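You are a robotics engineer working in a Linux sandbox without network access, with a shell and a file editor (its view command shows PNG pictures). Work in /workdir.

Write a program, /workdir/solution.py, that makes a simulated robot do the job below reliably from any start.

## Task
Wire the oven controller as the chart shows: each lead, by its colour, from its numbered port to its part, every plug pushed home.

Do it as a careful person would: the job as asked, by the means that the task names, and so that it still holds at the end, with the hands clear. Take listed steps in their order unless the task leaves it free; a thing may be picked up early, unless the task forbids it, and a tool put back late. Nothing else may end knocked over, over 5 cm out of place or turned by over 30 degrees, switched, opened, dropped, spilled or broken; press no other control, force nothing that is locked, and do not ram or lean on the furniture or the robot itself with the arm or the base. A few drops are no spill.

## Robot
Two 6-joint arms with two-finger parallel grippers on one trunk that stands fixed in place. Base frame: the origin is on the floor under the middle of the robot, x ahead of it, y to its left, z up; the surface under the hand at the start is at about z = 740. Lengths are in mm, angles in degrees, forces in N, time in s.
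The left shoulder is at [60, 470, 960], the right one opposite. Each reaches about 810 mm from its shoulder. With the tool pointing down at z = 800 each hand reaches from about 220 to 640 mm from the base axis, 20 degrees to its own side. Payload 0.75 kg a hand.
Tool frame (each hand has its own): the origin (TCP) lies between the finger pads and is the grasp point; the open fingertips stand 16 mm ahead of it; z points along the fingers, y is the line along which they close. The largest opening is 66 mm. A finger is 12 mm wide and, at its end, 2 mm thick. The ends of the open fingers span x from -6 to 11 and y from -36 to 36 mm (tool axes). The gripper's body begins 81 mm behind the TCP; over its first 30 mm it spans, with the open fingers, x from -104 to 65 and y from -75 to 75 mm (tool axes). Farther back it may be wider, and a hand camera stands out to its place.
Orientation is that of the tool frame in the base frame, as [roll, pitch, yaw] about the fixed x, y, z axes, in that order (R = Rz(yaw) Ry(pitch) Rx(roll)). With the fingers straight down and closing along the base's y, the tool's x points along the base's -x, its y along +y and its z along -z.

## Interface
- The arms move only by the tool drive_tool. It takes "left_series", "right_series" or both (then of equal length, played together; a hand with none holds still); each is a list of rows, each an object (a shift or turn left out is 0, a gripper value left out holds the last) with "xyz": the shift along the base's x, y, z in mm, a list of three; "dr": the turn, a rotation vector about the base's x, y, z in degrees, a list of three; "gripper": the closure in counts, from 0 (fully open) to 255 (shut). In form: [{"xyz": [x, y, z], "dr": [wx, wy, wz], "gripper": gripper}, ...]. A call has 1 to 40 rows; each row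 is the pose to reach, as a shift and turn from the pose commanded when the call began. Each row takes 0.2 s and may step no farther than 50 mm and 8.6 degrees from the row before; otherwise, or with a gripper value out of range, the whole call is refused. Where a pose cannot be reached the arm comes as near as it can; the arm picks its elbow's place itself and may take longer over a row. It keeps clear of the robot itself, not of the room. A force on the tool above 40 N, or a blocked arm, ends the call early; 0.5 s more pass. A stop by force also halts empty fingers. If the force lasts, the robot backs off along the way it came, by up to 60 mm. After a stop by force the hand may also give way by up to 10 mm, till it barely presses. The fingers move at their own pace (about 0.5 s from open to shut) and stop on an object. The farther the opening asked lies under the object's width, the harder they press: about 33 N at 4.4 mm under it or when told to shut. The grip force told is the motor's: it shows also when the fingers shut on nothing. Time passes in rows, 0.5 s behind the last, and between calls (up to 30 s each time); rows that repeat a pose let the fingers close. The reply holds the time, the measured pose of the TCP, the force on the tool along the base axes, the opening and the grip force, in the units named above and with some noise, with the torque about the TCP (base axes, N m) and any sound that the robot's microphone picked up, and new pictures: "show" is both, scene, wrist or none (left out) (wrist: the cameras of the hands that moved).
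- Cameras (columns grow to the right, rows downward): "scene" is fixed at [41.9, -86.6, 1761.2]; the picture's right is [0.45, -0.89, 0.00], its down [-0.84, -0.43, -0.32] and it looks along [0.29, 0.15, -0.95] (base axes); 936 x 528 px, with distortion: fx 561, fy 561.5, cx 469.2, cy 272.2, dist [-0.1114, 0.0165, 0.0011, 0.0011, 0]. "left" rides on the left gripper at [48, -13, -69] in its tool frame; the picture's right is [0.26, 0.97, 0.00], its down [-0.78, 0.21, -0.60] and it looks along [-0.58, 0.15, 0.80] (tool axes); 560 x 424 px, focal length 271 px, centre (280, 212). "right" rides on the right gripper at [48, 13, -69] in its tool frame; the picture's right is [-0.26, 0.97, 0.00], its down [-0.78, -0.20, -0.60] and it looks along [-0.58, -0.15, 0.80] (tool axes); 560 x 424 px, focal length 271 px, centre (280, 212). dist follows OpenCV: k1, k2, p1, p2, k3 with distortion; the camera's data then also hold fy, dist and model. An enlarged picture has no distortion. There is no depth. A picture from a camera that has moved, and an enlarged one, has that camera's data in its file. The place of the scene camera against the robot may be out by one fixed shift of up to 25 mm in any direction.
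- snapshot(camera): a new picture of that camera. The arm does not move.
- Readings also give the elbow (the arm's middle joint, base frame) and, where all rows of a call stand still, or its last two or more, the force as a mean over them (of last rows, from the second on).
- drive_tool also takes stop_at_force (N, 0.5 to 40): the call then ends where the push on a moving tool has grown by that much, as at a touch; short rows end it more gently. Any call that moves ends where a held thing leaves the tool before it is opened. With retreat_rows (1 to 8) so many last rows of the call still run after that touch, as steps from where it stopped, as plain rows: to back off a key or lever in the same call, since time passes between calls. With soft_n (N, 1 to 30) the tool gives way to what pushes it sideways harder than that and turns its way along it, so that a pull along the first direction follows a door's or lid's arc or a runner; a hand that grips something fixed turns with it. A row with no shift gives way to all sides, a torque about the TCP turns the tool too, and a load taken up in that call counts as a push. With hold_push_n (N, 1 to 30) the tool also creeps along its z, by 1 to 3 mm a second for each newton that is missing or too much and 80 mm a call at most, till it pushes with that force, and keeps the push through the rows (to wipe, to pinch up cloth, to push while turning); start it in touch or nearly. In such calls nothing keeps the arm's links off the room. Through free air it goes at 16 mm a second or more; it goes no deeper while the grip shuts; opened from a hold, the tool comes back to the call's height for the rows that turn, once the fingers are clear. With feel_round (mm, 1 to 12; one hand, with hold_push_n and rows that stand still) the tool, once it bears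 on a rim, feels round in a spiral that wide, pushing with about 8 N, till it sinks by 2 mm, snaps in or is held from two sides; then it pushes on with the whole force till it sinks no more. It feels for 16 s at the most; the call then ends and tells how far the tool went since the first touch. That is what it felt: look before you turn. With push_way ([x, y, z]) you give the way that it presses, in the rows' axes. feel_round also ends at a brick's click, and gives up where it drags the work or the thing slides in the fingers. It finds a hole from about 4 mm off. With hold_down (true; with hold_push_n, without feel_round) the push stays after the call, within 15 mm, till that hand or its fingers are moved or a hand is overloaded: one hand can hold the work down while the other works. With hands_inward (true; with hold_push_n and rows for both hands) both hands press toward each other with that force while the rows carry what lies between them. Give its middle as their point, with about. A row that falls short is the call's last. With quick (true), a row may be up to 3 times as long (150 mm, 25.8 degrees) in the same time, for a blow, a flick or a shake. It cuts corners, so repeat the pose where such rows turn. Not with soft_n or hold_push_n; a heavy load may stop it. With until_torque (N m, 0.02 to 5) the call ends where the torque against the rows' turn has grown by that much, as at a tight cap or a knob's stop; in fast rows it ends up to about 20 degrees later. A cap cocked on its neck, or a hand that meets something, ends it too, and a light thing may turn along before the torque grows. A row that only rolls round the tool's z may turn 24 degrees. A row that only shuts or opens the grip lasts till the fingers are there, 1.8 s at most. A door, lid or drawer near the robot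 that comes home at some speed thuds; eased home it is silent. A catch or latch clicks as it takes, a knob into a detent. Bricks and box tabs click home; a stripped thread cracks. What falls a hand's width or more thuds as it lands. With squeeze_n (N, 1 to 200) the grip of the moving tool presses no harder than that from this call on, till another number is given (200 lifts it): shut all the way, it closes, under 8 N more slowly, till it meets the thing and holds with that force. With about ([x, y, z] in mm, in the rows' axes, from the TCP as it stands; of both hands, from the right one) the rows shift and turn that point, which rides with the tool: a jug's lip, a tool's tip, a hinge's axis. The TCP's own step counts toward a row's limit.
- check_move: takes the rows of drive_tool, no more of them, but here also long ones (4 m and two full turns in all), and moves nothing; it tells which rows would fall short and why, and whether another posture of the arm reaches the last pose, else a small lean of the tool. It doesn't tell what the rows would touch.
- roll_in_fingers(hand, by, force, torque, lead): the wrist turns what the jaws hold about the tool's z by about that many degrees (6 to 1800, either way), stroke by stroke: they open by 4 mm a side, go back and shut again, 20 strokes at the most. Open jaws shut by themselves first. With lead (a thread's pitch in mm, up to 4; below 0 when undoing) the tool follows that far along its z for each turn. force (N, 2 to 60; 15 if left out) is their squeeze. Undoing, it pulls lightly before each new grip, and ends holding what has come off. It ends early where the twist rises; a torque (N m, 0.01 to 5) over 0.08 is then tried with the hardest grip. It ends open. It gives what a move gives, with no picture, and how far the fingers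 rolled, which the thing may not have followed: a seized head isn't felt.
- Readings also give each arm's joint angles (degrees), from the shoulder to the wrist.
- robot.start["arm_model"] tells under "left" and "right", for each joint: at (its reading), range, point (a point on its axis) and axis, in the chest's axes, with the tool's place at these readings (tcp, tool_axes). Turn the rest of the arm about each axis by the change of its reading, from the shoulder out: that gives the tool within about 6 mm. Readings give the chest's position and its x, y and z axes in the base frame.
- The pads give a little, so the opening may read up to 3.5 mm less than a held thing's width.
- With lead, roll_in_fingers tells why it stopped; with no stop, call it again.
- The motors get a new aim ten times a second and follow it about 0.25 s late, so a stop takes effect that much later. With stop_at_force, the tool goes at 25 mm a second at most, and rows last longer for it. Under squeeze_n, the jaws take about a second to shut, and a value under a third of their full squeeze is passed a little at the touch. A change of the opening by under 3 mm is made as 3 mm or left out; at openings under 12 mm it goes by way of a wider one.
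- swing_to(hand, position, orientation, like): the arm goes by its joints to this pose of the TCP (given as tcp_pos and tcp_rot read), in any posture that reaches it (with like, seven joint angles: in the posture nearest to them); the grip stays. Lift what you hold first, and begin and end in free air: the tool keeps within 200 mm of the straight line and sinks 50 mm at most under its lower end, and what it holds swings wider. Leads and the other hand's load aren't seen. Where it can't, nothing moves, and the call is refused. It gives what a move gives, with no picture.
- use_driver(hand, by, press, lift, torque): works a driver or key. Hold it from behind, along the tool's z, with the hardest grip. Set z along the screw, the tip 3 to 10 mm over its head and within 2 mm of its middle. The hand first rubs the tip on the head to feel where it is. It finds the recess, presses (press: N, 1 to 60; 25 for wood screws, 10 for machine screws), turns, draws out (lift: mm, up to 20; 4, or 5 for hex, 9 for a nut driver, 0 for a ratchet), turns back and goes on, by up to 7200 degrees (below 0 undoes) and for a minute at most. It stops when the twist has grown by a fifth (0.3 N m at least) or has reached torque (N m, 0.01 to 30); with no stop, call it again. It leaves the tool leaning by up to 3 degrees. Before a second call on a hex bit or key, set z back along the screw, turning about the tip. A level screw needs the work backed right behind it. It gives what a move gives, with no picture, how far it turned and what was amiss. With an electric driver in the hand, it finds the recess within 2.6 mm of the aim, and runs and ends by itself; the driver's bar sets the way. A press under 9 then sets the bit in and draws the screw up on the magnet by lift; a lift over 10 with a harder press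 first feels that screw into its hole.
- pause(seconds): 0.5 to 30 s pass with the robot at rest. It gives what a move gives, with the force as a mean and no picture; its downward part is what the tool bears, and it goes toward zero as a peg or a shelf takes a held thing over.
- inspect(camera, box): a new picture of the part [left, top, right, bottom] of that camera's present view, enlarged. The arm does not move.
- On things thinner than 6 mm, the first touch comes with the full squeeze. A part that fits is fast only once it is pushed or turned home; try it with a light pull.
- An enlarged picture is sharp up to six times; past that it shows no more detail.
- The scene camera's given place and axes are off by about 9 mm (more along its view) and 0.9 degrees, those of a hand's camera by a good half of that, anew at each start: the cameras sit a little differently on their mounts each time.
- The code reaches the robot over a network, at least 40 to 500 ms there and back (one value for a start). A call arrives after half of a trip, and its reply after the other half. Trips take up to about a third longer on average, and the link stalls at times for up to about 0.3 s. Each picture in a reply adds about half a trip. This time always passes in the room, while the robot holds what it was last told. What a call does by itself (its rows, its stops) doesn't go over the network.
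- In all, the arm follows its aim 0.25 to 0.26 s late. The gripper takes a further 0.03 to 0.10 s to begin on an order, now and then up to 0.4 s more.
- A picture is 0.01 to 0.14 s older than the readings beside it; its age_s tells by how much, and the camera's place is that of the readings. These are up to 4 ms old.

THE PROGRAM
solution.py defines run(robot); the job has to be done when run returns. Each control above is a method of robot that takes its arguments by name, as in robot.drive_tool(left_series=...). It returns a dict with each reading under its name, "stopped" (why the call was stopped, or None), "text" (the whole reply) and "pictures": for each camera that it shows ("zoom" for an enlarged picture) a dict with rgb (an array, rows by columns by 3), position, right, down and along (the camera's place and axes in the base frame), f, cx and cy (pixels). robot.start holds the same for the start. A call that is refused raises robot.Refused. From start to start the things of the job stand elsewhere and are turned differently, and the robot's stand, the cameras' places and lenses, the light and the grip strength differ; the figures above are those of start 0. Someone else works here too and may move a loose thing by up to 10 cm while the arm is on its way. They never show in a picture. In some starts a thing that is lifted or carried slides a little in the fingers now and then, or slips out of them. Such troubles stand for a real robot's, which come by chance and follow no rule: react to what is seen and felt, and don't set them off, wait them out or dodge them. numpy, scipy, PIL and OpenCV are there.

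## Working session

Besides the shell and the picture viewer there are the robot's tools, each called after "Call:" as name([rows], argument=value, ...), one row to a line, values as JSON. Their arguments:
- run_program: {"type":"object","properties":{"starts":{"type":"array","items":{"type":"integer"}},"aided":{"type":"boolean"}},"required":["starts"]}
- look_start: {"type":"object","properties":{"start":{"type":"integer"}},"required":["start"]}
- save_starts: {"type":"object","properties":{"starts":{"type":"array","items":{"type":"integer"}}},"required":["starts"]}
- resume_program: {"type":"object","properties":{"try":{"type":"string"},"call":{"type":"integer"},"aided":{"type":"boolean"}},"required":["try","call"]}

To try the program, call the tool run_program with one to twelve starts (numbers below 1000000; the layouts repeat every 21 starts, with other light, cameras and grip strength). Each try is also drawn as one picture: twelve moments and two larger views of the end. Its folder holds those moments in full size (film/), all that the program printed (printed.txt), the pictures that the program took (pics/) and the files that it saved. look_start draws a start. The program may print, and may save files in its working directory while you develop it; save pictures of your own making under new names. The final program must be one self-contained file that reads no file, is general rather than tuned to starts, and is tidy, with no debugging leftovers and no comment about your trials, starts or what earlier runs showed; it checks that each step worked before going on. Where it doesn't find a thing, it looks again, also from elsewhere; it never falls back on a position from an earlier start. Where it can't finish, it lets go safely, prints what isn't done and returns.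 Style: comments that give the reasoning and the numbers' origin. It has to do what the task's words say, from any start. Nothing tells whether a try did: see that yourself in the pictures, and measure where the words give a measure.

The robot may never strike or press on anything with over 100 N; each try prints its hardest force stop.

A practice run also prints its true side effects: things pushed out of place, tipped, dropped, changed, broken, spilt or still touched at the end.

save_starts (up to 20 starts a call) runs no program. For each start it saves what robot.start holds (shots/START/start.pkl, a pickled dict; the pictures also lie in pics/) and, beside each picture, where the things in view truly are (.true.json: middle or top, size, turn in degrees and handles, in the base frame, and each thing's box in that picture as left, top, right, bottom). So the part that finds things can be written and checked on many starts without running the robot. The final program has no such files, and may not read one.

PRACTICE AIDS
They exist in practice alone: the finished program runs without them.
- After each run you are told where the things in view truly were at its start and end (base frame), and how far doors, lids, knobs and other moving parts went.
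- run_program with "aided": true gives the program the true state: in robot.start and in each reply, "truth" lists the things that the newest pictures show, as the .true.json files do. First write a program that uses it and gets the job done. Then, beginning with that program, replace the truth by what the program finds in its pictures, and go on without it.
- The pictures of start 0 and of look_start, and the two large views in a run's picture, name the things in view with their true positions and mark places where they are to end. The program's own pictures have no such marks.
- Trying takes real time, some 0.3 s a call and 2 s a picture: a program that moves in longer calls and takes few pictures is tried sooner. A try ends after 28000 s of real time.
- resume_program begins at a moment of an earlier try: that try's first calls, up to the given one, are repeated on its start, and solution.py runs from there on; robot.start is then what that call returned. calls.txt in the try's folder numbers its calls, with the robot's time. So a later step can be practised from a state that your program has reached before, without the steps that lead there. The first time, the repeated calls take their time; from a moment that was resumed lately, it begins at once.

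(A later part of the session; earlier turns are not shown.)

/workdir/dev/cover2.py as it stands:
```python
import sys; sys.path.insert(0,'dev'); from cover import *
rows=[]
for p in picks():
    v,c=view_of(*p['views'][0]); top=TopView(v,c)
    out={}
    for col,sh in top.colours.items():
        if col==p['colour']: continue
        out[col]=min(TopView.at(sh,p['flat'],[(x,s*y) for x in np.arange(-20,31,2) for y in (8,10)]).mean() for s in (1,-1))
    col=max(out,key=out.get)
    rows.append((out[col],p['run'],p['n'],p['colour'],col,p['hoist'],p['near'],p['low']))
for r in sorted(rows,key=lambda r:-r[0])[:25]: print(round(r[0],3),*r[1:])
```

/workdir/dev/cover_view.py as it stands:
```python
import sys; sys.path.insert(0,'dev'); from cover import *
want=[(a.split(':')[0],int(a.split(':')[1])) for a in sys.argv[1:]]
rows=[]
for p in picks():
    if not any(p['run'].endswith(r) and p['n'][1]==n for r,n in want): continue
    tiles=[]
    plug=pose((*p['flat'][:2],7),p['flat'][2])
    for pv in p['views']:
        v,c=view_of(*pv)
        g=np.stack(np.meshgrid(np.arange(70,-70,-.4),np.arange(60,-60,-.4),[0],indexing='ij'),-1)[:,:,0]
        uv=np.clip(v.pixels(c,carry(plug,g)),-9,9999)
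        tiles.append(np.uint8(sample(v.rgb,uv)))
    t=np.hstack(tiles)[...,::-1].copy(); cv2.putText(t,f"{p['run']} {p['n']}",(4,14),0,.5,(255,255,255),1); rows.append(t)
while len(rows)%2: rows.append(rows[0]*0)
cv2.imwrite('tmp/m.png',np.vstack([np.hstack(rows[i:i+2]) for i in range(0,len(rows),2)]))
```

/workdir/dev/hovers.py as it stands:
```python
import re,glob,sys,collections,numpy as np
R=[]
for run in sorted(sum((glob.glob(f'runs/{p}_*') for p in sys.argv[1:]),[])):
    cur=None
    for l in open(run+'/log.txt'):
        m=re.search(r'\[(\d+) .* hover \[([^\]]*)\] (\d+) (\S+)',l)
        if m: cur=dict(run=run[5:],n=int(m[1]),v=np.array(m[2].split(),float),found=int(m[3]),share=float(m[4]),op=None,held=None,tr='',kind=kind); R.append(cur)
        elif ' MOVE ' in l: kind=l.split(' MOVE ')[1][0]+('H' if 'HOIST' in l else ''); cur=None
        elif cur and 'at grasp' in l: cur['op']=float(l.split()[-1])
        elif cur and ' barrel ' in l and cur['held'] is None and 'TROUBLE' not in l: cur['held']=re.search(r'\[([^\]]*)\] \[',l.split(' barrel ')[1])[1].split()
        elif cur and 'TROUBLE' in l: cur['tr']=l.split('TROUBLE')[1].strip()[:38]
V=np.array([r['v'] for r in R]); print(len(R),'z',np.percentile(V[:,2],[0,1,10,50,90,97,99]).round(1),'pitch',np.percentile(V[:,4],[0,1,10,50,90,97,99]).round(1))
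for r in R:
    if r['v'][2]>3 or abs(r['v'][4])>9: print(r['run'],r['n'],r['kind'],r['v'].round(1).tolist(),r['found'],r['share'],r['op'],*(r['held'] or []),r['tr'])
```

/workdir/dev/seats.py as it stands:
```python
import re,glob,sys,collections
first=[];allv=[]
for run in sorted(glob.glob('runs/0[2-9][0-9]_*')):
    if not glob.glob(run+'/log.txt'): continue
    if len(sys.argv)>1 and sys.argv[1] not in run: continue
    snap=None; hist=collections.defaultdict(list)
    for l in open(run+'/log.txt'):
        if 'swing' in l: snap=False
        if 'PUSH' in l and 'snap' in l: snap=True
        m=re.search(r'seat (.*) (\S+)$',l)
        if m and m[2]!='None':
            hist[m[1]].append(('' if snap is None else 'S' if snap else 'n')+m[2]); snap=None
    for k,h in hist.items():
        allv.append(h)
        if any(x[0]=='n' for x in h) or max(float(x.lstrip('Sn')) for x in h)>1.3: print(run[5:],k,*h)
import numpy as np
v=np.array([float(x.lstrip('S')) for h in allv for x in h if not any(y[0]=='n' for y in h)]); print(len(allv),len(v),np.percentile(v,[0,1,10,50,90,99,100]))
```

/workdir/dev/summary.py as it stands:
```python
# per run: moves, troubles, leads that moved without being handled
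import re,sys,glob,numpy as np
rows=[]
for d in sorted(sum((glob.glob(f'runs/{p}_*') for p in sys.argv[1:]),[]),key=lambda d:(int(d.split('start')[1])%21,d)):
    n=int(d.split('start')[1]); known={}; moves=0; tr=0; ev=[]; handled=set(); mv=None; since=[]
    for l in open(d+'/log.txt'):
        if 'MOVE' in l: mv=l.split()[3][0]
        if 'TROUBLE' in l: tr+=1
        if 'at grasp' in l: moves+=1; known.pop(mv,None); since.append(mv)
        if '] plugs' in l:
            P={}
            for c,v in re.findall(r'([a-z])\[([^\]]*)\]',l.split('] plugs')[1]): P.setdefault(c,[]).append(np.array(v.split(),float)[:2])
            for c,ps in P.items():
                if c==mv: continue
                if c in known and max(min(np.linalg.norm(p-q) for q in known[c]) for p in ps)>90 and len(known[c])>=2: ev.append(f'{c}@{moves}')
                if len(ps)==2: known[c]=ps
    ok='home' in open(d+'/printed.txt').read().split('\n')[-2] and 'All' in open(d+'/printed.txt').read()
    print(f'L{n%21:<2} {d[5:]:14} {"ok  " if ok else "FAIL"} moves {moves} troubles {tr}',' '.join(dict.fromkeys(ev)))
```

Call:
run_program(starts=[665523,796577,180,159,222,243,264,215,236,217,238,285])

```text
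start 665523: the program ran to its end; ended at 1626 s after 1145 calls; force stops 0; side effects: none; picture: runs/051_start665523/film.png
truly, at the start (base frame, mm): red lead middle [256.0, 331.0, 743.0]; red plug middle [380.0, 371.0, 747.0], turned -83.0 degrees; red plug middle [386.0, 319.0, 747.0], turned -83.0 degrees; white lead middle [291.0, 126.0, 743.0]; white plug middle [422.0, 140.0, 747.0], turned -95.0 degrees; white plug middle [418.0, 88.0, 747.0], turned -95.0 degrees; blue lead middle [288.0, -129.0, 745.0]; blue plug middle [393.0, -45.0, 747.0], turned -64.0 degrees; blue plug middle [412.0, -98.0, 747.0], turned -63.0 degrees; yellow lead middle [316.0, -217.0, 743.0]; yellow plug middle [449.0, -185.0, 747.0], turned -89.0 degrees; yellow plug middle [441.0, -238.0, 747.0], turned -85.0 degrees; green lead middle [315.0, -259.0, 745.0]; green plug middle [438.0, -303.0, 747.0], turned -122.0 degrees; green plug middle [409.0, -347.0, 747.0], turned -122.0 degrees
truly, at the end (base frame, mm): red lead middle [382.0, -127.0, 758.0]; red plug middle [491.0, 20.0, 780.0], turned -90.0 degrees; red plug middle [491.0, -280.0, 780.0], turned -90.0 degrees; white lead middle [384.0, -216.0, 756.0]; white plug middle [491.0, -60.0, 780.0], turned -90.0 degrees; white plug middle [491.0, -375.0, 780.0], turned -90.0 degrees; blue lead middle [380.0, -31.0, 758.0]; blue plug middle [491.0, -175.0, 780.0], turned 90.0 degrees; blue plug middle [491.0, 100.0, 780.0], turned 90.0 degrees; yellow lead middle [369.0, 93.0, 758.0]; yellow plug middle [491.0, -20.0, 780.0], turned 90.0 degrees; yellow plug middle [491.0, 205.0, 780.0], turned 90.0 degrees; green lead middle [376.0, 192.0, 758.0]; green plug middle [491.0, 330.0, 780.0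], turned -90.0 degrees; green plug middle [491.0, 60.0, 780.0], turned -90.0 degrees
All ten plugs are home.

start 796577: the program ran to its end; ended at 1406 s after 1144 calls; force stops 3, the hardest at 40 N; side effects: none; picture: runs/051_start796577/film.png
truly, at the start (base frame, mm): red lead middle [310.0, 274.0, 744.0]; red plug middle [438.0, 301.0, 747.0], turned -89.0 degrees; red plug middle [439.0, 249.0, 747.0], turned -91.0 degrees; white lead middle [328.0, 194.0, 743.0]; white plug middle [460.0, 184.0, 747.0], turned -105.0 degrees; white plug middle [446.0, 134.0, 747.0], turned -105.0 degrees; blue lead middle [320.0, -49.0, 743.0]; blue plug middle [447.0, -20.0, 747.0], turned -89.0 degrees; blue plug middle [448.0, -72.0, 747.0], turned -89.0 degrees; yellow lead middle [265.0, -182.0, 743.0]; yellow plug middle [394.0, -146.0, 747.0], turned -87.0 degrees; yellow plug middle [396.0, -197.0, 747.0], turned -85.0 degrees; green lead middle [305.0, -227.0, 744.0]; green plug middle [433.0, -247.0, 747.0], turned -107.0 degrees; green plug middle [419.0, -293.0, 747.0], turned -114.0 degrees
truly, at the end (base frame, mm): red lead middle [382.0, -128.0, 758.0]; red plug middle [491.0, 20.0, 780.0], turned -90.0 degrees; red plug middle [491.0, -280.0, 780.0], turned -90.0 degrees; white lead middle [384.0, -216.0, 756.0]; white plug middle [491.0, -60.0, 780.0], turned -90.0 degrees; white plug middle [491.0, -375.0, 780.0], turned -90.0 degrees; blue lead middle [378.0, -36.0, 755.0]; blue plug middle [491.0, 100.0, 780.0], turned -90.0 degrees; blue plug middle [491.0, -175.0, 780.0], turned -90.0 degrees; yellow lead middle [368.0, 89.0, 760.0]; yellow plug middle [491.0, -20.0, 780.0], turned 90.0 degrees; yellow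 plug middle [491.0, 205.0, 780.0], turned 90.0 degrees; green lead middle [376.0, 192.0, 758.0]; green plug middle [491.0, 330.0, 780.0], turned -90.0 degrees; green plug middle [491.0, 60.0, 780.0], turned -90.0 degrees
All ten plugs are home.

start 180: the program ran to its end; ended at 1504 s after 1114 calls; force stops 0; side effects: none; picture: runs/051_start180/film.png
truly, at the start (base frame, mm): red lead middle [256.0, 330.0, 743.0]; red plug middle [380.0, 371.0, 747.0], turned -83.0 degrees; red plug middle [386.0, 319.0, 747.0], turned -83.0 degrees; white lead middle [291.0, 125.0, 743.0]; white plug middle [422.0, 139.0, 747.0], turned -95.0 degrees; white plug middle [418.0, 88.0, 747.0], turned -95.0 degrees; blue lead middle [288.0, -129.0, 745.0]; blue plug middle [393.0, -45.0, 747.0], turned -64.0 degrees; blue plug middle [412.0, -99.0, 747.0], turned -63.0 degrees; yellow lead middle [315.0, -217.0, 743.0]; yellow plug middle [449.0, -186.0, 747.0], turned -89.0 degrees; yellow plug middle [441.0, -239.0, 747.0], turned -85.0 degrees; green lead middle [315.0, -259.0, 745.0]; green plug middle [438.0, -303.0, 747.0], turned -122.0 degrees; green plug middle [409.0, -347.0, 747.0], turned -122.0 degrees
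truly, at the end (base frame, mm): red lead middle [382.0, -127.0, 758.0]; red plug middle [491.0, 20.0, 780.0], turned -90.0 degrees; red plug middle [491.0, -280.0, 780.0], turned -90.0 degrees; white lead middle [384.0, -217.0, 757.0]; white plug middle [491.0, -60.0, 780.0], turned -90.0 degrees; white plug middle [491.0, -375.0, 780.0], turned -90.0 degrees; blue lead middle [379.0, -41.0, 754.0]; blue plug middle [491.0, 100.0, 780.0], turned -90.0 degrees; blue plug middle [491.0, -175.0, 780.0], turned -90.0 degrees; yellow lead middle [396.0, 77.0, 762.0]; yellow plug middle [491.0, -20.0, 780.0], turned -90.0 degrees; green lead middle [377.0, 193.0, 756.0]; green plug middle [491.0, 330.0, 780.0], turned -90.0 degrees; green plug middle [491.0, 60.0, 780.0], turned -90.0 degrees
All ten plugs are home.

start 159: the program ran to its end; ended at 1609 s after 1123 calls; force stops 3, the hardest at 40 N; side effects: none; picture: runs/051_start159/film.png
truly, at the start (base frame, mm): red lead middle [256.0, 330.0, 743.0]; red plug middle [380.0, 371.0, 747.0], turned -83.0 degrees; red plug middle [386.0, 319.0, 747.0], turned -83.0 degrees; white lead middle [291.0, 125.0, 743.0]; white plug middle [422.0, 139.0, 747.0], turned -95.0 degrees; white plug middle [418.0, 88.0, 747.0], turned -95.0 degrees; blue lead middle [288.0, -129.0, 745.0]; blue plug middle [393.0, -45.0, 747.0], turned -64.0 degrees; blue plug middle [412.0, -99.0, 747.0], turned -63.0 degrees; yellow lead middle [315.0, -217.0, 743.0]; yellow plug middle [449.0, -186.0, 747.0], turned -89.0 degrees; yellow plug middle [441.0, -239.0, 747.0], turned -85.0 degrees; green lead middle [315.0, -259.0, 745.0]; green plug middle [438.0, -303.0, 747.0], turned -122.0 degrees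; green plug middle [409.0, -347.0, 747.0], turned -122.0 degrees
truly, at the end (base frame, mm): red lead middle [382.0, -128.0, 758.0]; red plug middle [491.0, 20.0, 780.0], turned -90.0 degrees; red plug middle [491.0, -280.0, 780.0], turned -90.0 degrees; white lead middle [384.0, -214.0, 757.0]; white plug middle [491.0, -60.0, 780.0], turned -90.0 degrees; white plug middle [491.0, -375.0, 780.0], turned -90.0 degrees; blue lead middle [381.0, -38.0, 761.0]; blue plug middle [491.0, -175.0, 780.0], turned 90.0 degrees; blue plug middle [491.0, 100.0, 780.0], turned 90.0 degrees; yellow lead middle [369.0, 94.0, 758.0]; yellow plug middle [491.0, -20.0, 780.0], turned 90.0 degrees; yellow plug middle [491.0, 205.0, 780.0], turned 90.0 degrees; green lead middle [376.0, 190.0, 759.0]; green plug middle [491.0, 330.0, 780.0], turned -90.0 degrees; green plug middle [491.0, 60.0, 780.0], turned -90.0 degrees
All ten plugs are home.

start 222: the program ran to its end; ended at 1670 s after 1004 calls; force stops 1, the hardest at 40 N; side effects: none; picture: runs/051_start222/film.png
truly, at the start (base frame, mm): red lead middle [256.0, 330.0, 743.0]; red plug middle [380.0, 371.0, 747.0], turned -83.0 degrees; red plug middle [386.0, 319.0, 747.0], turned -83.0 degrees; white lead middle [291.0, 125.0, 743.0]; white plug middle [422.0, 139.0, 747.0], turned -95.0 degrees; white plug middle [418.0, 88.0, 747.0], turned -95.0 degrees; blue lead middle [288.0, -129.0, 745.0]; blue plug middle [393.0, -45.0, 747.0], turned -64.0 degrees; blue plug middle [412.0, -99.0, 747.0], turned -63.0 degrees; yellow lead middle [315.0, -217.0, 743.0]; yellow plug middle [449.0, -186.0, 747.0], turned -89.0 degrees; yellow plug middle [441.0, -239.0, 747.0], turned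 -85.0 degrees; green lead middle [315.0, -259.0, 745.0]; green plug middle [438.0, -303.0, 747.0], turned -122.0 degrees; green plug middle [409.0, -347.0, 747.0], turned -122.0 degrees
truly, at the end (base frame, mm): red lead middle [382.0, -127.0, 758.0]; red plug middle [491.0, 20.0, 780.0], turned -90.0 degrees; red plug middle [491.0, -280.0, 780.0], turned -90.0 degrees; white lead middle [387.0, -208.0, 756.0]; white plug middle [491.0, -60.0, 780.0], turned -90.0 degrees; white plug middle [491.0, -375.0, 780.0], turned -90.0 degrees; blue lead middle [399.0, -58.0, 766.0]; blue plug middle [491.0, -175.0, 780.0], turned -90.0 degrees; blue plug middle [491.0, 100.0, 780.0], turned -90.0 degrees; yellow lead middle [369.0, 91.0, 757.0]; yellow plug middle [491.0, -20.0, 780.0], turned 90.0 degrees; yellow plug middle [491.0, 205.0, 780.0], turned 90.0 degrees; green lead middle [376.0, 192.0, 758.0]; green plug middle [491.0, 330.0, 780.0], turned -90.0 degrees; green plug middle [491.0, 60.0, 780.0], turned -90.0 degrees
All ten plugs are home.

start 243: the program ran to its end; ended at 1386 s after 1091 calls; force stops 1, the hardest at 40 N; side effects: none; picture: runs/051_start243/film.png
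truly, at the start (base frame, mm): red lead middle [256.0, 330.0, 743.0]; red plug middle [380.0, 371.0, 747.0], turned -83.0 degrees; red plug middle [386.0, 319.0, 747.0], turned -83.0 degrees; white lead middle [291.0, 125.0, 743.0]; white plug middle [422.0, 139.0, 747.0], turned -95.0 degrees; white plug middle [418.0, 88.0, 747.0], turned -95.0 degrees; blue lead middle [288.0, -129.0, 745.0]; blue plug middle [393.0, -45.0, 747.0], turned -64.0 degrees; blue plug middle [412.0, -99.0, 747.0], turned -63.0 degrees; yellow lead middle [315.0, -217.0, 743.0]; yellow plug middle [449.0, -186.0, 747.0], turned -89.0 degrees; yellow plug middle [441.0, -239.0, 747.0], turned -85.0 degrees; green lead middle [315.0, -259.0, 745.0]; green plug middle [438.0, -303.0, 747.0], turned -122.0 degrees; green plug middle [409.0, -347.0, 747.0], turned -122.0 degrees
truly, at the end (base frame, mm): red lead middle [382.0, -127.0, 759.0]; red plug middle [490.0, 20.0, 780.0], turned -90.0 degrees; red plug middle [491.0, -280.0, 780.0], turned -90.0 degrees; white lead middle [384.0, -217.0, 756.0]; white plug middle [491.0, -375.0, 780.0], turned -90.0 degrees; blue lead middle [379.0, -35.0, 755.0]; blue plug middle [491.0, 100.0, 780.0], turned -90.0 degrees; yellow lead middle [368.0, 92.0, 755.0]; yellow plug middle [491.0, 205.0, 780.0], turned -90.0 degrees; green lead middle [376.0, 193.0, 758.0]; green plug middle [491.0, 330.0, 780.0], turned -90.0 degrees; green plug middle [491.0, 60.0, 780.0], turned -90.0 degrees
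All ten plugs are home.

start 264: the program ran to its end; ended at 1486 s after 1055 calls; force stops 3, the hardest at 40 N; side effects: none; picture: runs/051_start264/film.png
truly, at the start (base frame, mm): red lead middle [256.0, 331.0, 743.0]; red plug middle [380.0, 371.0, 747.0], turned -83.0 degrees; red plug middle [386.0, 319.0, 747.0], turned -83.0 degrees; white lead middle [291.0, 126.0, 743.0]; white plug middle [422.0, 140.0, 747.0], turned -95.0 degrees; white plug middle [418.0, 88.0, 747.0], turned -95.0 degrees; blue lead middle [288.0, -129.0, 745.0]; blue plug middle [393.0, -45.0, 747.0], turned -64.0 degrees; blue plug middle [412.0, -98.0, 747.0], turned -63.0 degrees; yellow lead middle [316.0, -217.0, 743.0]; yellow plug middle [449.0, -185.0, 747.0], turned -89.0 degrees; yellow plug middle [441.0, -238.0, 747.0], turned -85.0 degrees; green lead middle [315.0, -259.0, 745.0]; green plug middle [438.0, -303.0, 747.0], turned -122.0 degrees; green plug middle [409.0, -347.0, 747.0], turned -122.0 degrees
truly, at the end (base frame, mm): red lead middle [381.0, -124.0, 760.0]; red plug middle [491.0, 20.0, 780.0], turned -90.0 degrees; red plug middle [491.0, -280.0, 780.0], turned -90.0 degrees; white lead middle [387.0, -214.0, 763.0]; white plug middle [491.0, -60.0, 780.0], turned -90.0 degrees; white plug middle [491.0, -375.0, 780.0], turned -90.0 degrees; blue lead middle [386.0, -52.0, 762.0]; blue plug middle [491.0, -175.0, 780.0], turned -90.0 degrees; blue plug middle [491.0, 100.0, 780.0], turned -90.0 degrees; yellow lead middle [370.0, 92.0, 758.0]; yellow plug middle [491.0, -20.0, 780.0], turned 90.0 degrees; yellow plug middle [491.0, 205.0, 780.0], turned 90.0 degrees; green lead middle [376.0, 192.0, 758.0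]; green plug middle [491.0, 330.0, 780.0], turned -90.0 degrees; green plug middle [491.0, 60.0, 780.0], turned -90.0 degrees
All ten plugs are home.

start 215: the program ran to its end; ended at 1599 s after 1186 calls; force stops 0; side effects: none; picture: runs/051_start215/film.png
truly, at the start (base frame, mm): red lead middle [310.0, 274.0, 744.0]; red plug middle [438.0, 301.0, 747.0], turned -89.0 degrees; red plug middle [439.0, 250.0, 747.0], turned -91.0 degrees; white lead middle [328.0, 194.0, 743.0]; white plug middle [460.0, 184.0, 747.0], turned -105.0 degrees; white plug middle [446.0, 134.0, 747.0], turned -105.0 degrees; blue lead middle [320.0, -49.0, 743.0]; blue plug middle [447.0, -20.0, 747.0], turned -89.0 degrees; blue plug middle [448.0, -72.0, 747.0], turned -89.0 degrees; yellow lead middle [265.0, -182.0, 743.0]; yellow plug middle [394.0, -146.0, 747.0], turned -87.0 degrees; yellow plug middle [396.0, -197.0, 747.0], turned -85.0 degrees; green lead middle [305.0, -227.0, 744.0]; green plug middle [433.0, -247.0, 747.0], turned -107.0 degrees; green plug middle [419.0, -293.0, 747.0], turned -114.0 degrees
truly, at the end (base frame, mm): red lead middle [382.0, -128.0, 758.0]; red plug middle [491.0, 20.0, 780.0], turned -90.0 degrees; red plug middle [491.0, -280.0, 780.0], turned -90.0 degrees; white lead middle [384.0, -217.0, 756.0]; white plug middle [491.0, -60.0, 780.0], turned -90.0 degrees; white plug middle [491.0, -375.0, 780.0], turned -90.0 degrees; blue lead middle [378.0, -36.0, 755.0]; blue plug middle [491.0, 100.0, 780.0], turned -90.0 degrees; blue plug middle [491.0, -175.0, 780.0], turned -90.0 degrees; yellow lead middle [399.0, 83.0, 763.0]; yellow plug middle [490.0, -20.0, 780.0], turned -90.0 degrees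; yellow plug middle [491.0, 205.0, 780.0], turned -90.0 degrees; green lead middle [376.0, 192.0, 756.0]; green plug middle [491.0, 330.0, 780.0], turned -90.0 degrees; green plug middle [491.0, 60.0, 780.0], turned -90.0 degrees
All ten plugs are home.

start 236: the program ran to its end; ended at 1475 s after 1094 calls; force stops 2, the hardest at 40 N; side effects: none; picture: runs/051_start236/film.png
truly, at the start (base frame, mm): red lead middle [310.0, 274.0, 744.0]; red plug middle [438.0, 301.0, 747.0], turned -89.0 degrees; red plug middle [439.0, 250.0, 747.0], turned -91.0 degrees; white lead middle [328.0, 194.0, 743.0]; white plug middle [460.0, 184.0, 747.0], turned -105.0 degrees; white plug middle [446.0, 134.0, 747.0], turned -105.0 degrees; blue lead middle [320.0, -49.0, 743.0]; blue plug middle [447.0, -20.0, 747.0], turned -89.0 degrees; blue plug middle [448.0, -72.0, 747.0], turned -89.0 degrees; yellow lead middle [265.0, -182.0, 743.0]; yellow plug middle [394.0, -146.0, 747.0], turned -87.0 degrees; yellow plug middle [396.0, -197.0, 747.0], turned -85.0 degrees; green lead middle [305.0, -227.0, 744.0]; green plug middle [433.0, -247.0, 747.0], turned -107.0 degrees; green plug middle [419.0, -293.0, 747.0], turned -114.0 degrees
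truly, at the end (base frame, mm): red lead middle [382.0, -128.0, 758.0]; red plug middle [491.0, 20.0, 780.0], turned -90.0 degrees; red plug middle [491.0, -280.0, 780.0], turned -90.0 degrees; white lead middle [384.0, -216.0, 757.0]; white plug middle [491.0, -60.0, 780.0], turned -90.0 degrees; white plug middle [491.0, -375.0, 780.0], turned -90.0 degrees; blue lead middle [379.0, -35.0, 758.0]; blue plug middle [491.0, -175.0, 780.0], turned 90.0 degrees; blue plug middle [491.0, 100.0, 780.0], turned 90.0 degrees; yellow lead middle [402.0, 81.0, 766.0]; yellow plug middle [491.0, -20.0, 780.0], turned -90.0 degrees; yellow plug middle [491.0, 205.0, 780.0], turned -90.0 degrees; green lead middle [377.0, 192.0, 757.0]; green plug middle [491.0, 330.0, 780.0], turned -90.0 degrees; green plug middle [491.0, 60.0, 780.0], turned -90.0 degrees
All ten plugs are home.

start 217: the program ran to its end; ended at 1670 s after 1087 calls; force stops 2, the hardest at 40 N; side effects: none; picture: runs/051_start217/film.png
truly, at the start (base frame, mm): red lead middle [317.0, 230.0, 743.0]; red plug middle [413.0, 319.0, 747.0], turned -58.0 degrees; red plug middle [440.0, 275.0, 747.0], turned -58.0 degrees; white lead middle [299.0, 86.0, 744.0]; white plug middle [402.0, 170.0, 747.0], turned -62.0 degrees; white plug middle [426.0, 124.0, 747.0], turned -61.0 degrees; blue lead middle [264.0, 104.0, 744.0]; blue plug middle [390.0, 57.0, 747.0], turned -121.0 degrees; blue plug middle [357.0, 19.0, 747.0], turned -121.0 degrees; yellow lead middle [322.0, -140.0, 743.0]; yellow plug middle [451.0, -169.0, 747.0], turned -114.0 degrees; yellow plug middle [430.0, -216.0, 747.0], turned -114.0 degrees; green lead middle [293.0, -333.0, 743.0]; green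 plug middle [414.0, -285.0, 747.0], turned -80.0 degrees; green plug middle [423.0, -336.0, 747.0], turned -80.0 degrees
truly, at the end (base frame, mm): red lead middle [382.0, -128.0, 757.0]; red plug middle [490.0, 20.0, 780.0], turned -90.0 degrees; red plug middle [491.0, -280.0, 780.0], turned -90.0 degrees; white lead middle [384.0, -215.0, 761.0]; white plug middle [491.0, -375.0, 780.0], turned 90.0 degrees; white plug middle [491.0, -60.0, 780.0], turned 90.0 degrees; blue lead middle [379.0, -38.0, 757.0]; blue plug middle [491.0, -175.0, 780.0], turned 90.0 degrees; blue plug middle [491.0, 100.0, 780.0], turned 90.0 degrees; yellow lead middle [369.0, 83.0, 756.0]; yellow plug middle [491.0, 205.0, 780.0], turned -90.0 degrees; yellow plug middle [491.0, -20.0, 780.0], turned -90.0 degrees; green lead middle [376.0, 193.0, 758.0]; green plug middle [491.0, 330.0, 780.0], turned -90.0 degrees; green plug middle [491.0, 60.0, 780.0], turned -90.0 degrees
All ten plugs are home.

start 238: the program ran to its end; ended at 1429 s after 1079 calls; force stops 1, the hardest at 40 N; side effects: none; picture: runs/051_start238/film.png
truly, at the start (base frame, mm): red lead middle [317.0, 230.0, 743.0]; red plug middle [413.0, 319.0, 747.0], turned -58.0 degrees; red plug middle [440.0, 275.0, 747.0], turned -58.0 degrees; white lead middle [299.0, 86.0, 744.0]; white plug middle [402.0, 170.0, 747.0], turned -62.0 degrees; white plug middle [426.0, 124.0, 747.0], turned -61.0 degrees; blue lead middle [264.0, 104.0, 744.0]; blue plug middle [390.0, 57.0, 747.0], turned -121.0 degrees; blue plug middle [357.0, 19.0, 747.0], turned -121.0 degrees; yellow lead middle [322.0, -140.0, 743.0]; yellow plug middle [451.0, -169.0, 747.0], turned -114.0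 degrees; yellow plug middle [430.0, -216.0, 747.0], turned -114.0 degrees; green lead middle [293.0, -333.0, 743.0]; green plug middle [414.0, -285.0, 747.0], turned -80.0 degrees; green plug middle [423.0, -336.0, 747.0], turned -80.0 degrees
truly, at the end (base frame, mm): red lead middle [382.0, -127.0, 757.0]; red plug middle [491.0, -280.0, 780.0], turned -90.0 degrees; white lead middle [384.0, -215.0, 760.0]; white plug middle [491.0, -375.0, 780.0], turned 90.0 degrees; blue lead middle [380.0, -38.0, 757.0]; blue plug middle [491.0, 100.0, 780.0], turned 90.0 degrees; yellow lead middle [369.0, 84.0, 756.0]; yellow plug middle [491.0, 205.0, 780.0], turned -90.0 degrees; yellow plug middle [491.0, -20.0, 780.0], turned -90.0 degrees; green lead middle [376.0, 194.0, 758.0]; green plug middle [491.0, 330.0, 780.0], turned -90.0 degrees; green plug middle [491.0, 60.0, 780.0], turned -90.0 degrees
All ten plugs are home.

start 285: the program ran to its end; ended at 1541 s after 1043 calls; force stops 1, the hardest at 40 N; side effects: none; picture: runs/051_start285/film.png
truly, at the start (base frame, mm): red lead middle [256.0, 330.0, 743.0]; red plug middle [380.0, 371.0, 747.0], turned -83.0 degrees; red plug middle [386.0, 319.0, 747.0], turned -83.0 degrees; white lead middle [291.0, 125.0, 743.0]; white plug middle [422.0, 139.0, 747.0], turned -95.0 degrees; white plug middle [418.0, 88.0, 747.0], turned -95.0 degrees; blue lead middle [288.0, -129.0, 745.0]; blue plug middle [393.0, -45.0, 747.0], turned -64.0 degrees; blue plug middle [412.0, -99.0, 747.0], turned -63.0 degrees; yellow lead middle [315.0, -217.0, 743.0]; yellow plug middle [449.0, -186.0, 747.0], turned -89.0 degrees; yellow plug middle [441.0, -239.0, 747.0], turned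 -85.0 degrees; green lead middle [315.0, -259.0, 745.0]; green plug middle [438.0, -303.0, 747.0], turned -122.0 degrees; green plug middle [409.0, -347.0, 747.0], turned -122.0 degrees
truly, at the end (base frame, mm): red lead middle [382.0, -127.0, 757.0]; red plug middle [491.0, 20.0, 780.0], turned -90.0 degrees; red plug middle [491.0, -280.0, 780.0], turned -90.0 degrees; white lead middle [387.0, -207.0, 756.0]; white plug middle [491.0, -60.0, 780.0], turned -90.0 degrees; white plug middle [491.0, -375.0, 780.0], turned -90.0 degrees; blue lead middle [400.0, -58.0, 766.0]; blue plug middle [491.0, -175.0, 780.0], turned -90.0 degrees; blue plug middle [491.0, 100.0, 780.0], turned -90.0 degrees; yellow lead middle [369.0, 91.0, 757.0]; yellow plug middle [491.0, -20.0, 780.0], turned 90.0 degrees; yellow plug middle [491.0, 205.0, 780.0], turned 90.0 degrees; green lead middle [376.0, 191.0, 758.0]; green plug middle [491.0, 330.0, 780.0], turned -90.0 degrees; green plug middle [491.0, 60.0, 780.0], turned -90.0 degrees
All ten plugs are home.
```

```bash
cd /workdir && python3 dev/summary.py 051; python3 dev/carried.py 051; python3 dev/seats.py 051_ | tail -20; grep -H "across \['" runs/051_*/log.txt | cut -c1-120; python3 dev/hovers.py 051 | tail -12; cat dev/lastpics.py
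```

```text
L5  051_start215   ok   moves 31 troubles 0 
L5  051_start236   ok   moves 29 troubles 0 
L5  051_start796577 ok   moves 30 troubles 0 
L7  051_start217   ok   moves 30 troubles 0 
L7  051_start238   ok   moves 30 troubles 0 w@22 w@23
L12 051_start159   ok   moves 32 troubles 0 b@1 b@4
L12 051_start180   ok   moves 28 troubles 0 
L12 051_start222   ok   moves 28 troubles 0 b@1
L12 051_start243   ok   moves 29 troubles 0 b@1 y@5
L12 051_start264   ok   moves 28 troubles 0 
L12 051_start285   ok   moves 28 troubles 0 b@1
L12 051_start665523 ok   moves 31 troubles 0 b@1 b@4
342 picks 62 hoists
hoist 0 20 50 near 8 moved>40 8 >120 0
hoist 20 60 8 near 4 moved>40 0 >120 0
hoist 60 110 1 near 1 moved>40 0 >120 0
hoist 110 999 3 near 3 moved>40 2 >120 2
walk  0 20 257 near 18 moved>40 2 >120 2
walk  20 60 18 near 13 moved>40 0 >120 0
walk  60 110 5 near 5 moved>40 0 >120 0
walk  110 999 0 near 0 moved>40 0 >120 0
051_start159 26 1 g H False -2 2 7.87 5.91 12.7 (-1, 549) {'b': -86}
051_start159 213 4 y H True -2 -2 291.82 156.4 12.4 (-1, 245) {'b': -212}
051_start222 27 1 g H False -2 0 8.94 4.96 12.6 (-1, 549) {'b': -78}
051_start238 810 22 g w False -4 0 6.65 6.5 12.4 None {'w': -255}
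051_start238 853 23 g w False -2 2 1.9 1.56 12.4 None {'w': 255}
051_start243 28 1 g H False -2 0 9.28 5.55 12.6 (-1, 549) {'b': -86}
051_start285 27 1 g H False -2 0 7.24 5.04 12.5 (-1, 549) {'b': -79}
051_start665523 27 1 g H False -2 0 7.28 5.46 12.3 (-1, 549) {'b': -87}
051_start665523 216 4 y H True -2 -4 319.53 142.45 12.5 (-1, 245) {'b': -198}
edges Counter({540: 16, 440: 8})
051_start264 port 5 S1.32 n0.51 0.05
120 238 [-0.86   -0.67   -0.46   -0.15    0.193   0.6993  0.83  ]
runs/051_start180/log.txt:[211 286s] across ['blue']
runs/051_start180/log.txt:[828 1149s] across ['yellow']
runs/051_start222/log.txt:[206 338s] across ['blue']
runs/051_start264/log.txt:[210 298s] across ['blue']
runs/051_start285/log.txt:[211 310s] across ['blue']
354 z [-5.3 -4.3 -2.  -0.6  0.8  1.7  2.6] pitch [-12.   -7.5  -3.   -1.1   0.4   3.2   4.7]
051_start180 891 g [0.8, 2.8, 7.1, 1.4, 8.9] 89 0.9 12.5 -2.88 1.28 10.02 
051_start180 987 r [-0.2, 0.1, 5.8, 0.1, 7.9] 91 0.9 12.5 
051_start215 631 r [-1.4, 0.4, 2.8, 1.6, -10.0] 83 0.84 12.6 
051_start215 1115 g [1.0, 1.8, 3.2, 1.8, 6.8] 89 0.9 12.6 -5.26 0.95 7.42 
051_start264 800 g [-3.8, -0.3, -4.3, -1.0, -12.0] 58 0.72 12.6 
# montage of the last n hand pictures of the given runs -> tmp/m.png
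import sys,glob,os,re,cv2,numpy as np
n=int(sys.argv[1]); rows=[]
for run in sys.argv[2:]:
    fs=[f for f in glob.glob(f'runs/{run}/pics/*.png') if re.search(r'_(left|right)\.png',f)]
    fs.sort(key=lambda f:int(os.path.basename(f).split('_')[0]))
    ims=[]
    for f in fs[-n:]:
        im=cv2.imread(f)[:330]
        cv2.putText(im,run[4:]+' '+os.path.basename(f)[:-4],(4,16),0,0.5,(0,255,255),1)
        ims.append(im)
    while len(ims)%3: ims.append(np.zeros_like(ims[0]))
    rows+=[np.hstack(ims[k:k+3]) for k in range(0,len(ims),3)]
cv2.imwrite('tmp/m.png',np.vstack(rows))
```

```bash
cd /workdir
cp -r src tmp/src_051; python3 dev/final.py tmp/final_051.py; wc tmp/final_051.py
```

```text
undefined set()
unused set()
2090 lines
  2090  14247 110099 tmp/final_051.py
```

```bash
cd /workdir && for r in 159 665523; do echo == $r; grep -E " order |at grasp|TROUBLE|across|MOVE| cords | plugs " runs/051_start$r/log.txt | sed 's/np.float64//g; s/Bay(side=//g' | awk -F'[][ ]' '$2>=190 && $2<=300' | cut -c1-260; done; grep -E " plugs | order " runs/051_start238/log.txt | awk -F'[][ ]' '$2>=800 && $2<=900' | cut -c1-200
```

```text
== 159
[193 277s] plugs r[-132.  379.  -15.] r[-115.  467.    1.] w[-106.  322.  -11.] y[ -60. -321.  -20.] b[ -80. -224.  106.] y[ -56. -206.    0.] b[-114. -138.   97.] g[-125. -517.    0.] g[-113. -611.   -1.]
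[196 280s] plugs g[-125. -517.    0.] g[-113. -610.   -1.] r[-132.  379.  -15.] r[-115.  467.    1.] w[-106.  322.  -11.] y[ -60. -321.  -20.] b[ -80. -224.  106.] y[ -56. -206.    0.] b[-114. -138.   97.]
[198 284s] plugs y[ -60. -321.  -20.] b[ -81. -223.  106.] b[-114. -139.   97.] g[-125. -517.    0.] g[-113. -610.   -1.] r[-132.  379.  -15.] r[-115.  467.    1.] w[-106.  322.  -11.] y[ -56. -206.    0.]
[200 286s] plugs y[ -60. -321.  -20.] b[ -80. -224.  106.] y[ -56. -206.   -0.] b[-114. -139.   97.] g[-125. -517.    0.] g[-113. -610.   -1.] r[-132.  379.  -15.] r[-115.  467.    1.] w[-106.  322.  -11.]
[203 292s] plugs w[-130.  250.  -29.] r[-132.  379.  -14.] w[-106.  322.  -10.] y[ -60. -321.  -20.] b[ -80. -224.  106.] y[ -56. -206.   -0.] b[-114. -139.   97.] g[-125. -517.    0.] g[-113. -610.   -1.] r[-115.  467.    1.]
[203 292s] order ('blue', 'yellow', 'white', 'green', 'red') {'yellow': -1, edge=(245.0))} [('blue', 1), ('yellow', 1)]
[203 292s] across []
[203 292s] MOVE yellow [ -59.97 -320.76  -19.91] right (20, 0) [-112. -300.    0.] 3.39 (-1, 245) HOIST -420.0
[206 298s] plugs y[ -60. -321.  -20.] w[-130.  250.  -29.] r[-132.  379.  -14.] w[-106.  322.  -10.] b[ -80. -224.  106.] y[ -56. -206.   -0.] b[-114. -139.   97.] g[-125. -517.    0.] g[-113. -610.   -1.] r[-115.  467.    1.]
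[206 298s] MOVE yellow [ -60.09 -320.62  -19.88] right (20, 0) [-112. -300.    0.] 2.4 (-1, 245) HOIST -420.0
[208 301s] cords True -2 -2 291.82 156.4
[213 308s] at grasp [-0.05 -0.47 -0.27  4.45  0.31  1.67] 28.0 12.4
[258 374s] plugs y[-119. -316.   -1.] w[-130.  250.  -29.] r[-132.  379.  -14.] w[-106.  322.  -10.] b[ -80. -224.  106.] b[-114. -139.   97.] g[-125. -517.    0.] g[-113. -610.   -1.] r[-115.  467.    1.]
[260 377s] plugs g[-112. -611.   -1.] g[-124. -518.    3.] y[-119. -316.   -1.] w[-130.  250.  -29.] r[-132.  379.  -14.] w[-106.  322.  -10.] b[ -80. -224.  106.] b[-114. -139.   97.] r[-115.  467.    1.]
[262 380s] plugs g[-112. -611.   -1.] g[-124. -518.    3.] y[-119. -316.   -1.] w[-130.  250.  -29.] r[-132.  379.  -14.] w[-106.  322.  -10.] b[-114. -139.   97.] r[-115.  467.    1.]
[264 382s] plugs g[-112. -611.   -1.] g[-124. -518.    3.] y[-119. -316.   -1.] w[-130.  250.  -29.] r[-132.  379.  -14.] w[-106.  322.  -10.] r[-115.  467.    1.]
[267 389s] plugs w[-130.  250.  -30.] w[-106.  323.  -11.] r[-115.  467.    1.] r[-132.  380.  -15.] g[-112. -611.   -1.] g[-124. -518.    3.] y[-119. -316.   -1.]
[270 395s] plugs y[-119. -316.   -2.] w[-130.  250.  -30.] w[-106.  323.  -11.] r[-115.  467.    1.] r[-132.  380.  -15.] g[-112. -611.   -1.] g[-124. -518.    3.]
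[272 397s] plugs y[-118. -316.   -2.] w[-130.  250.  -30.] w[-106.  323.  -11.] r[-115.  467.    1.] r[-132.  380.  -15.] g[-112. -611.   -1.] g[-124. -518.    3.]
[274 399s] plugs y[-118. -316.   -2.] b[-214. -312. -165.] w[-130.  250.  -30.] w[-106.  323.  -11.] r[-115.  467.    1.] r[-132.  380.  -15.] g[-112. -611.   -1.] g[-124. -518.    3.]
[276 401s] plugs y[-118. -316.   -2.] b[-214. -312. -165.] w[-130.  250.  -30.] w[-106.  323.  -11.] r[-115.  467.    1.] r[-132.  380.  -15.] g[-112. -611.   -1.] g[-124. -518.    3.]
[278 403s] plugs y[-118. -316.   -2.] b[-214. -312. -165.] w[-130.  250.  -30.] w[-106.  323.  -11.] r[-115.  467.    1.] r[-132.  380.  -15.] g[-112. -611.   -1.] g[-124. -518.    3.]
[280 405s] plugs y[-118. -316.   -2.] b[-214. -312. -165.] w[-130.  250.  -30.] w[-106.  323.  -11.] r[-115.  467.    1.] r[-132.  380.  -15.] g[-112. -611.   -1.] g[-124. -518.    3.]
[282 408s] plugs y[-118. -316.   -1.] b[-213. -312. -166.] y[-140. -423.  -15.] w[-130.  250.  -30.] w[-106.  323.  -11.] r[-115.  467.    1.] r[-132.  380.  -15.] g[-112. -611.   -1.] g[-124. -518.    3.]
[284 410s] plugs y[-118. -316.   -1.] b[-213. -312. -166.] y[-140. -423.  -15.] w[-130.  250.  -30.] w[-106.  323.  -11.] r[-115.  467.    1.] r[-132.  380.  -15.] g[-112. -611.   -1.] g[-124. -518.    3.]
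[286 413s] plugs y[-118. -316.   -1.] b[-213. -312. -166.] y[-140. -423.  -15.] w[-130.  250.  -30.] w[-106.  323.  -11.] r[-115.  467.    1.] r[-132.  380.  -15.] g[-112. -611.   -1.] g[-124. -518.    3.]
[288 415s] plugs y[-118. -316.   -2.] b[-215. -312. -165.] y[-141. -423.  -15.] w[-130.  250.  -30.] w[-106.  323.  -11.] r[-115.  467.    1.] r[-132.  380.  -15.] g[-112. -611.   -1.] g[-124. -518.    3.]
[290 417s] plugs b[-160. -475.  -94.] y[-139. -423.  164.] b[-214. -311. -171.] y[-118. -316.   -2.] w[-130.  250.  -30.] w[-106.  323.  -11.] r[-115.  467.    1.] r[-132.  380.  -15.] g[-112. -611.   -1.] g[-124. -518.    3.]
[290 417s] order ('yellow', 'blue', 'white', 'green', 'red') {'blue': -1, edge=(423.3568170949292))} [('blue', 1)]
[290 417s] across []
[290 417s] MOVE blue [-159.67 -475.16  -94.36] right (0, 0) [-112. -564.    0.] 7.62 (-1, 423) HOIST -444.0
[292 421s] plugs g[-123. -518.    2.] b[-160. -475.  -93.] y[-140. -423.  -14.] b[-214. -311. -171.] y[-118. -316.   -2.] w[-130.  250.  -30.] w[-106.  323.  -11.] r[-115.  467.    1.] r[-132.  380.  -15.] g[-112. -611.   -1.]
[292 421s] MOVE blue [-159.6  -474.76  -93.12] right (0, 0) [-112. -564.    0.] 6.5 (-1, 423) HOIST -444.0
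[294 426s] cords True -2 -2 92.53 60.78
[300 434s] at grasp [-0.37 -0.07 -0.1  -0.53 -1.34 -0.42] 28.0 12.4
== 665523
[195 274s] plugs r[-129.  379.  -16.] w[-111.  323.  -11.] r[-112.  467.    0.] y[ -63. -315.  -18.] b[ -80. -224.  106.] y[ -56. -205.    0.] b[-114. -143.   97.] g[-114. -610.   -1.] g[-132. -520.   -1.]
[198 278s] plugs g[-132. -520.   -1.] g[-114. -610.   -1.] r[-129.  379.  -16.] w[-111.  323.  -11.] r[-112.  467.    0.] y[ -63. -315.  -18.] b[ -80. -224.  106.] y[ -56. -205.    0.] b[-114. -143.   97.]
[200 281s] plugs y[ -63. -315.  -17.] b[ -80. -222.  107.] b[-114. -142.   97.] g[-132. -520.   -1.] g[-114. -610.   -1.] r[-129.  379.  -16.] w[-111.  323.  -11.] r[-112.  467.    0.] y[ -56. -205.    0.]
[202 283s] plugs y[ -63. -315.  -17.] y[ -56. -205.   -0.] b[ -80. -224.  106.] b[-114. -143.   95.] g[-132. -520.   -1.] g[-114. -610.   -1.] r[-129.  379.  -16.] w[-111.  323.  -11.] r[-112.  467.    0.]
[205 289s] plugs r[-129.  379.  -15.] w[-126.  256.  -27.] w[-111.  323.  -10.] y[ -63. -315.  -17.] y[ -56. -205.   -0.] b[ -80. -224.  106.] b[-114. -143.   95.] g[-132. -520.   -1.] g[-114. -610.   -1.] r[-112.  467.    0.]
[205 289s] order ('blue', 'yellow', 'white', 'green', 'red') {'yellow': -1, edge=(245.0))} [('blue', 1), ('yellow', 1)]
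[205 289s] across []
[205 289s] MOVE yellow [ -63.15 -314.68  -17.23] right (20, 0) [-112. -300.    0.] 3.65 (-1, 245) HOIST -420.0
[208 295s] plugs y[ -63. -315.  -17.] r[-129.  379.  -15.] w[-126.  256.  -27.] w[-111.  323.  -10.] y[ -56. -205.   -0.] b[ -80. -224.  106.] b[-114. -143.   95.] g[-132. -520.   -1.] g[-114. -610.   -1.] r[-112.  467.    0.]
[208 295s] MOVE yellow [ -62.96 -314.6   -17.46] right (20, 0) [-112. -300.    0.] 2.67 (-1, 245) HOIST -420.0
[210 298s] cords True -2 -4 319.53 142.45
[216 305s] at grasp [ 0.09 -0.14 -0.24  0.16 -0.22  0.25] 28.0 12.5
[261 370s] plugs y[-112. -297.   14.] r[-129.  379.  -15.] w[-126.  256.  -27.] w[-111.  323.  -10.] b[ -80. -224.  106.] b[-114. -143.   95.] g[-132. -520.   -1.] g[-114. -610.   -1.] r[-112.  467.    0.]
[263 373s] plugs g[-132. -521.   -1.] g[-114. -611.   -1.] y[-112. -297.   14.] r[-129.  379.  -15.] w[-126.  256.  -27.] w[-111.  323.  -10.] b[ -80. -224.  106.] b[-114. -143.   95.] r[-112.  467.    0.]
[265 377s] plugs y[-112. -298.   13.] g[-132. -521.   -1.] g[-114. -611.   -1.] r[-129.  379.  -15.] w[-126.  256.  -27.] w[-111.  323.  -10.] r[-112.  467.    0.]
[267 378s] plugs y[-112. -298.   13.] g[-132. -521.   -1.] g[-114. -611.   -1.] r[-129.  379.  -15.] w[-126.  256.  -27.] w[-111.  323.  -10.] r[-112.  467.    0.]
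[270 384s] plugs w[-126.  256.  -28.] w[-111.  323.  -11.] r[-129.  379.  -16.] r[-112.  467.    0.] y[-112. -298.   13.] g[-132. -521.   -1.] g[-114. -611.   -1.]
[273 391s] plugs y[-111. -298.   13.] w[-126.  256.  -28.] w[-111.  323.  -11.] r[-129.  379.  -16.] r[-112.  467.    0.] g[-132. -521.   -1.] g[-114. -611.   -1.]
[275 392s] plugs y[-110. -297.   13.] w[-126.  256.  -28.] w[-111.  323.  -11.] r[-129.  379.  -16.] r[-112.  467.    0.] g[-132. -521.   -1.] g[-114. -611.   -1.]
[277 394s] plugs y[-110. -297.   13.] w[-126.  256.  -28.] w[-111.  323.  -11.] r[-129.  379.  -16.] r[-112.  467.    0.] g[-132. -521.   -1.] g[-114. -611.   -1.]
[279 396s] plugs y[-111. -297.   13.] w[-126.  256.  -28.] w[-111.  323.  -11.] r[-129.  379.  -16.] r[-112.  467.    0.] g[-132. -521.   -1.] g[-114. -611.   -1.]
[281 397s] plugs y[-110. -297.   13.] y[-142. -419.    3.] w[-126.  256.  -28.] w[-111.  323.  -11.] r[-129.  379.  -16.] r[-112.  467.    0.] g[-132. -521.   -1.] g[-114. -611.   -1.]
[283 400s] plugs y[-110. -297.   13.] y[-142. -419.    3.] w[-126.  256.  -28.] w[-111.  323.  -11.] r[-129.  379.  -16.] r[-112.  467.    0.] g[-132. -521.   -1.] g[-114. -611.   -1.]
[285 402s] plugs y[-110. -297.   13.] y[-142. -419.    3.] w[-126.  256.  -28.] w[-111.  323.  -11.] r[-129.  379.  -16.] r[-112.  467.    0.] g[-132. -521.   -1.] g[-114. -611.   -1.]
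[287 404s] plugs y[-110. -297.   13.] y[-142. -419.    3.] w[-126.  256.  -28.] w[-111.  323.  -11.] r[-129.  379.  -16.] r[-112.  467.    0.] g[-132. -521.   -1.] g[-114. -611.   -1.]
[289 407s] plugs y[-142. -418.    3.] b[-201. -416. -114.] b[-245. -349. -165.] y[-110. -297.   13.] w[-126.  256.  -28.] w[-111.  323.  -11.] r[-129.  379.  -16.] r[-112.  467.    0.] g[-132. -521.   -1.] g[-114. -611.   -1.]
[289 407s] order ('yellow', 'blue', 'white', 'green', 'red') {'blue': -1, edge=(418.08049083593943))} [('blue', 1)]
[289 407s] across []
[289 407s] MOVE blue [-201.2  -416.47 -114.29] right (0, 0) [-112. -564.    0.] 5.88 (-1, 418) HOIST -444.0
[291 410s] plugs y[-142. -418.    4.] b[-245. -348. -166.] b[-201. -415. -115.] y[-110. -297.   13.] w[-126.  256.  -28.] w[-111.  323.  -11.] r[-129.  379.  -16.] r[-112.  467.    0.] g[-132. -521.   -1.] g[-114. -611.   -1.]
[291 410s] MOVE blue [-200.65 -415.46 -114.72] right (0, 0) [-112. -564.    0.] 9.83 (-1, 418) HOIST -444.0
[293 415s] cords True 4 -2 61.12 51.07
[299 423s] at grasp [-0.34 -0.12 -0.79  0.44 -0.26  0.96] 28.0 12.7
[800 1067s] plugs g[-115. -122.  -52.] g[-105.  132.   18.] w[-111.  346.   -2.] w[-120.  449.   12.]
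[803 1074s] plugs g[-113. -123.  -46.] g[-105.  132.   18.] w[-111.  346.   -2.] w[-120.  449.   12.]
[844 1120s] plugs g[-105.  132.   18.] w[-111.  346.   -2.] w[-120.  449.   12.]
[844 1120s] order ('green', 'white') {} [('green', -1)]
[846 1122s] plugs g[-105.  130.   26.] w[ -6. -61.  92.] w[-111.  346.   -2.] w[-120.  449.   12.]
[885 1166s] plugs w[ -6. -61.  92.] w[-111.  346.   -2.] w[-120.  449.   12.]
[888 1172s] plugs w[-111.  346.   -2.] w[-120.  449.   12.]
[891 1177s] plugs w[-121.  449.   11.] w[-111.  346.   -2.]
[891 1177s] order ('white',) {} []
[893 1180s] plugs w[-121.  449.   11.] w[-111.  346.   -2.]
[895 1183s] plugs w[-120.  449.   12.] w[-111.  346.   -2.]
```

```bash
cd /workdir && mv tmp/picks.pkl tmp/picks_old.pkl && python3 dev/pick_data.py 051 && python3 dev/cover2.py | head -12 && python3 dev/cover_view.py 665523:210 159:208 243:$(grep -E " cords .*True" runs/051_start243/log.txt | awk -F'[][ ]' '$(NF)>110{print $2}' | head -1)
```

```text
0.084 051_start665523 [291, 293] blue yellow True True 51.07
0.066 051_start180 [889, 891] green yellow False True 96.27
0.011 051_start236 [766, 768] yellow white False True 36.82
0.0 051_start159 [18, 20] green red True False 5.91
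0.0 051_start159 [83, 85] red green True False 4.66
0.0 051_start159 [144, 146] white red True False 2.86
0.0 051_start159 [206, 208] yellow red True True 156.4
0.0 051_start159 [292, 294] blue red True True 60.78
0.0 051_start159 [374, 376] yellow red False True 39.9
0.0 051_start159 [862, 864] green red False True 5.08
0.0 051_start159 [977, 979] red green False True 2.97
0.0 051_start180 [20, 22] green red True False 4.75
```

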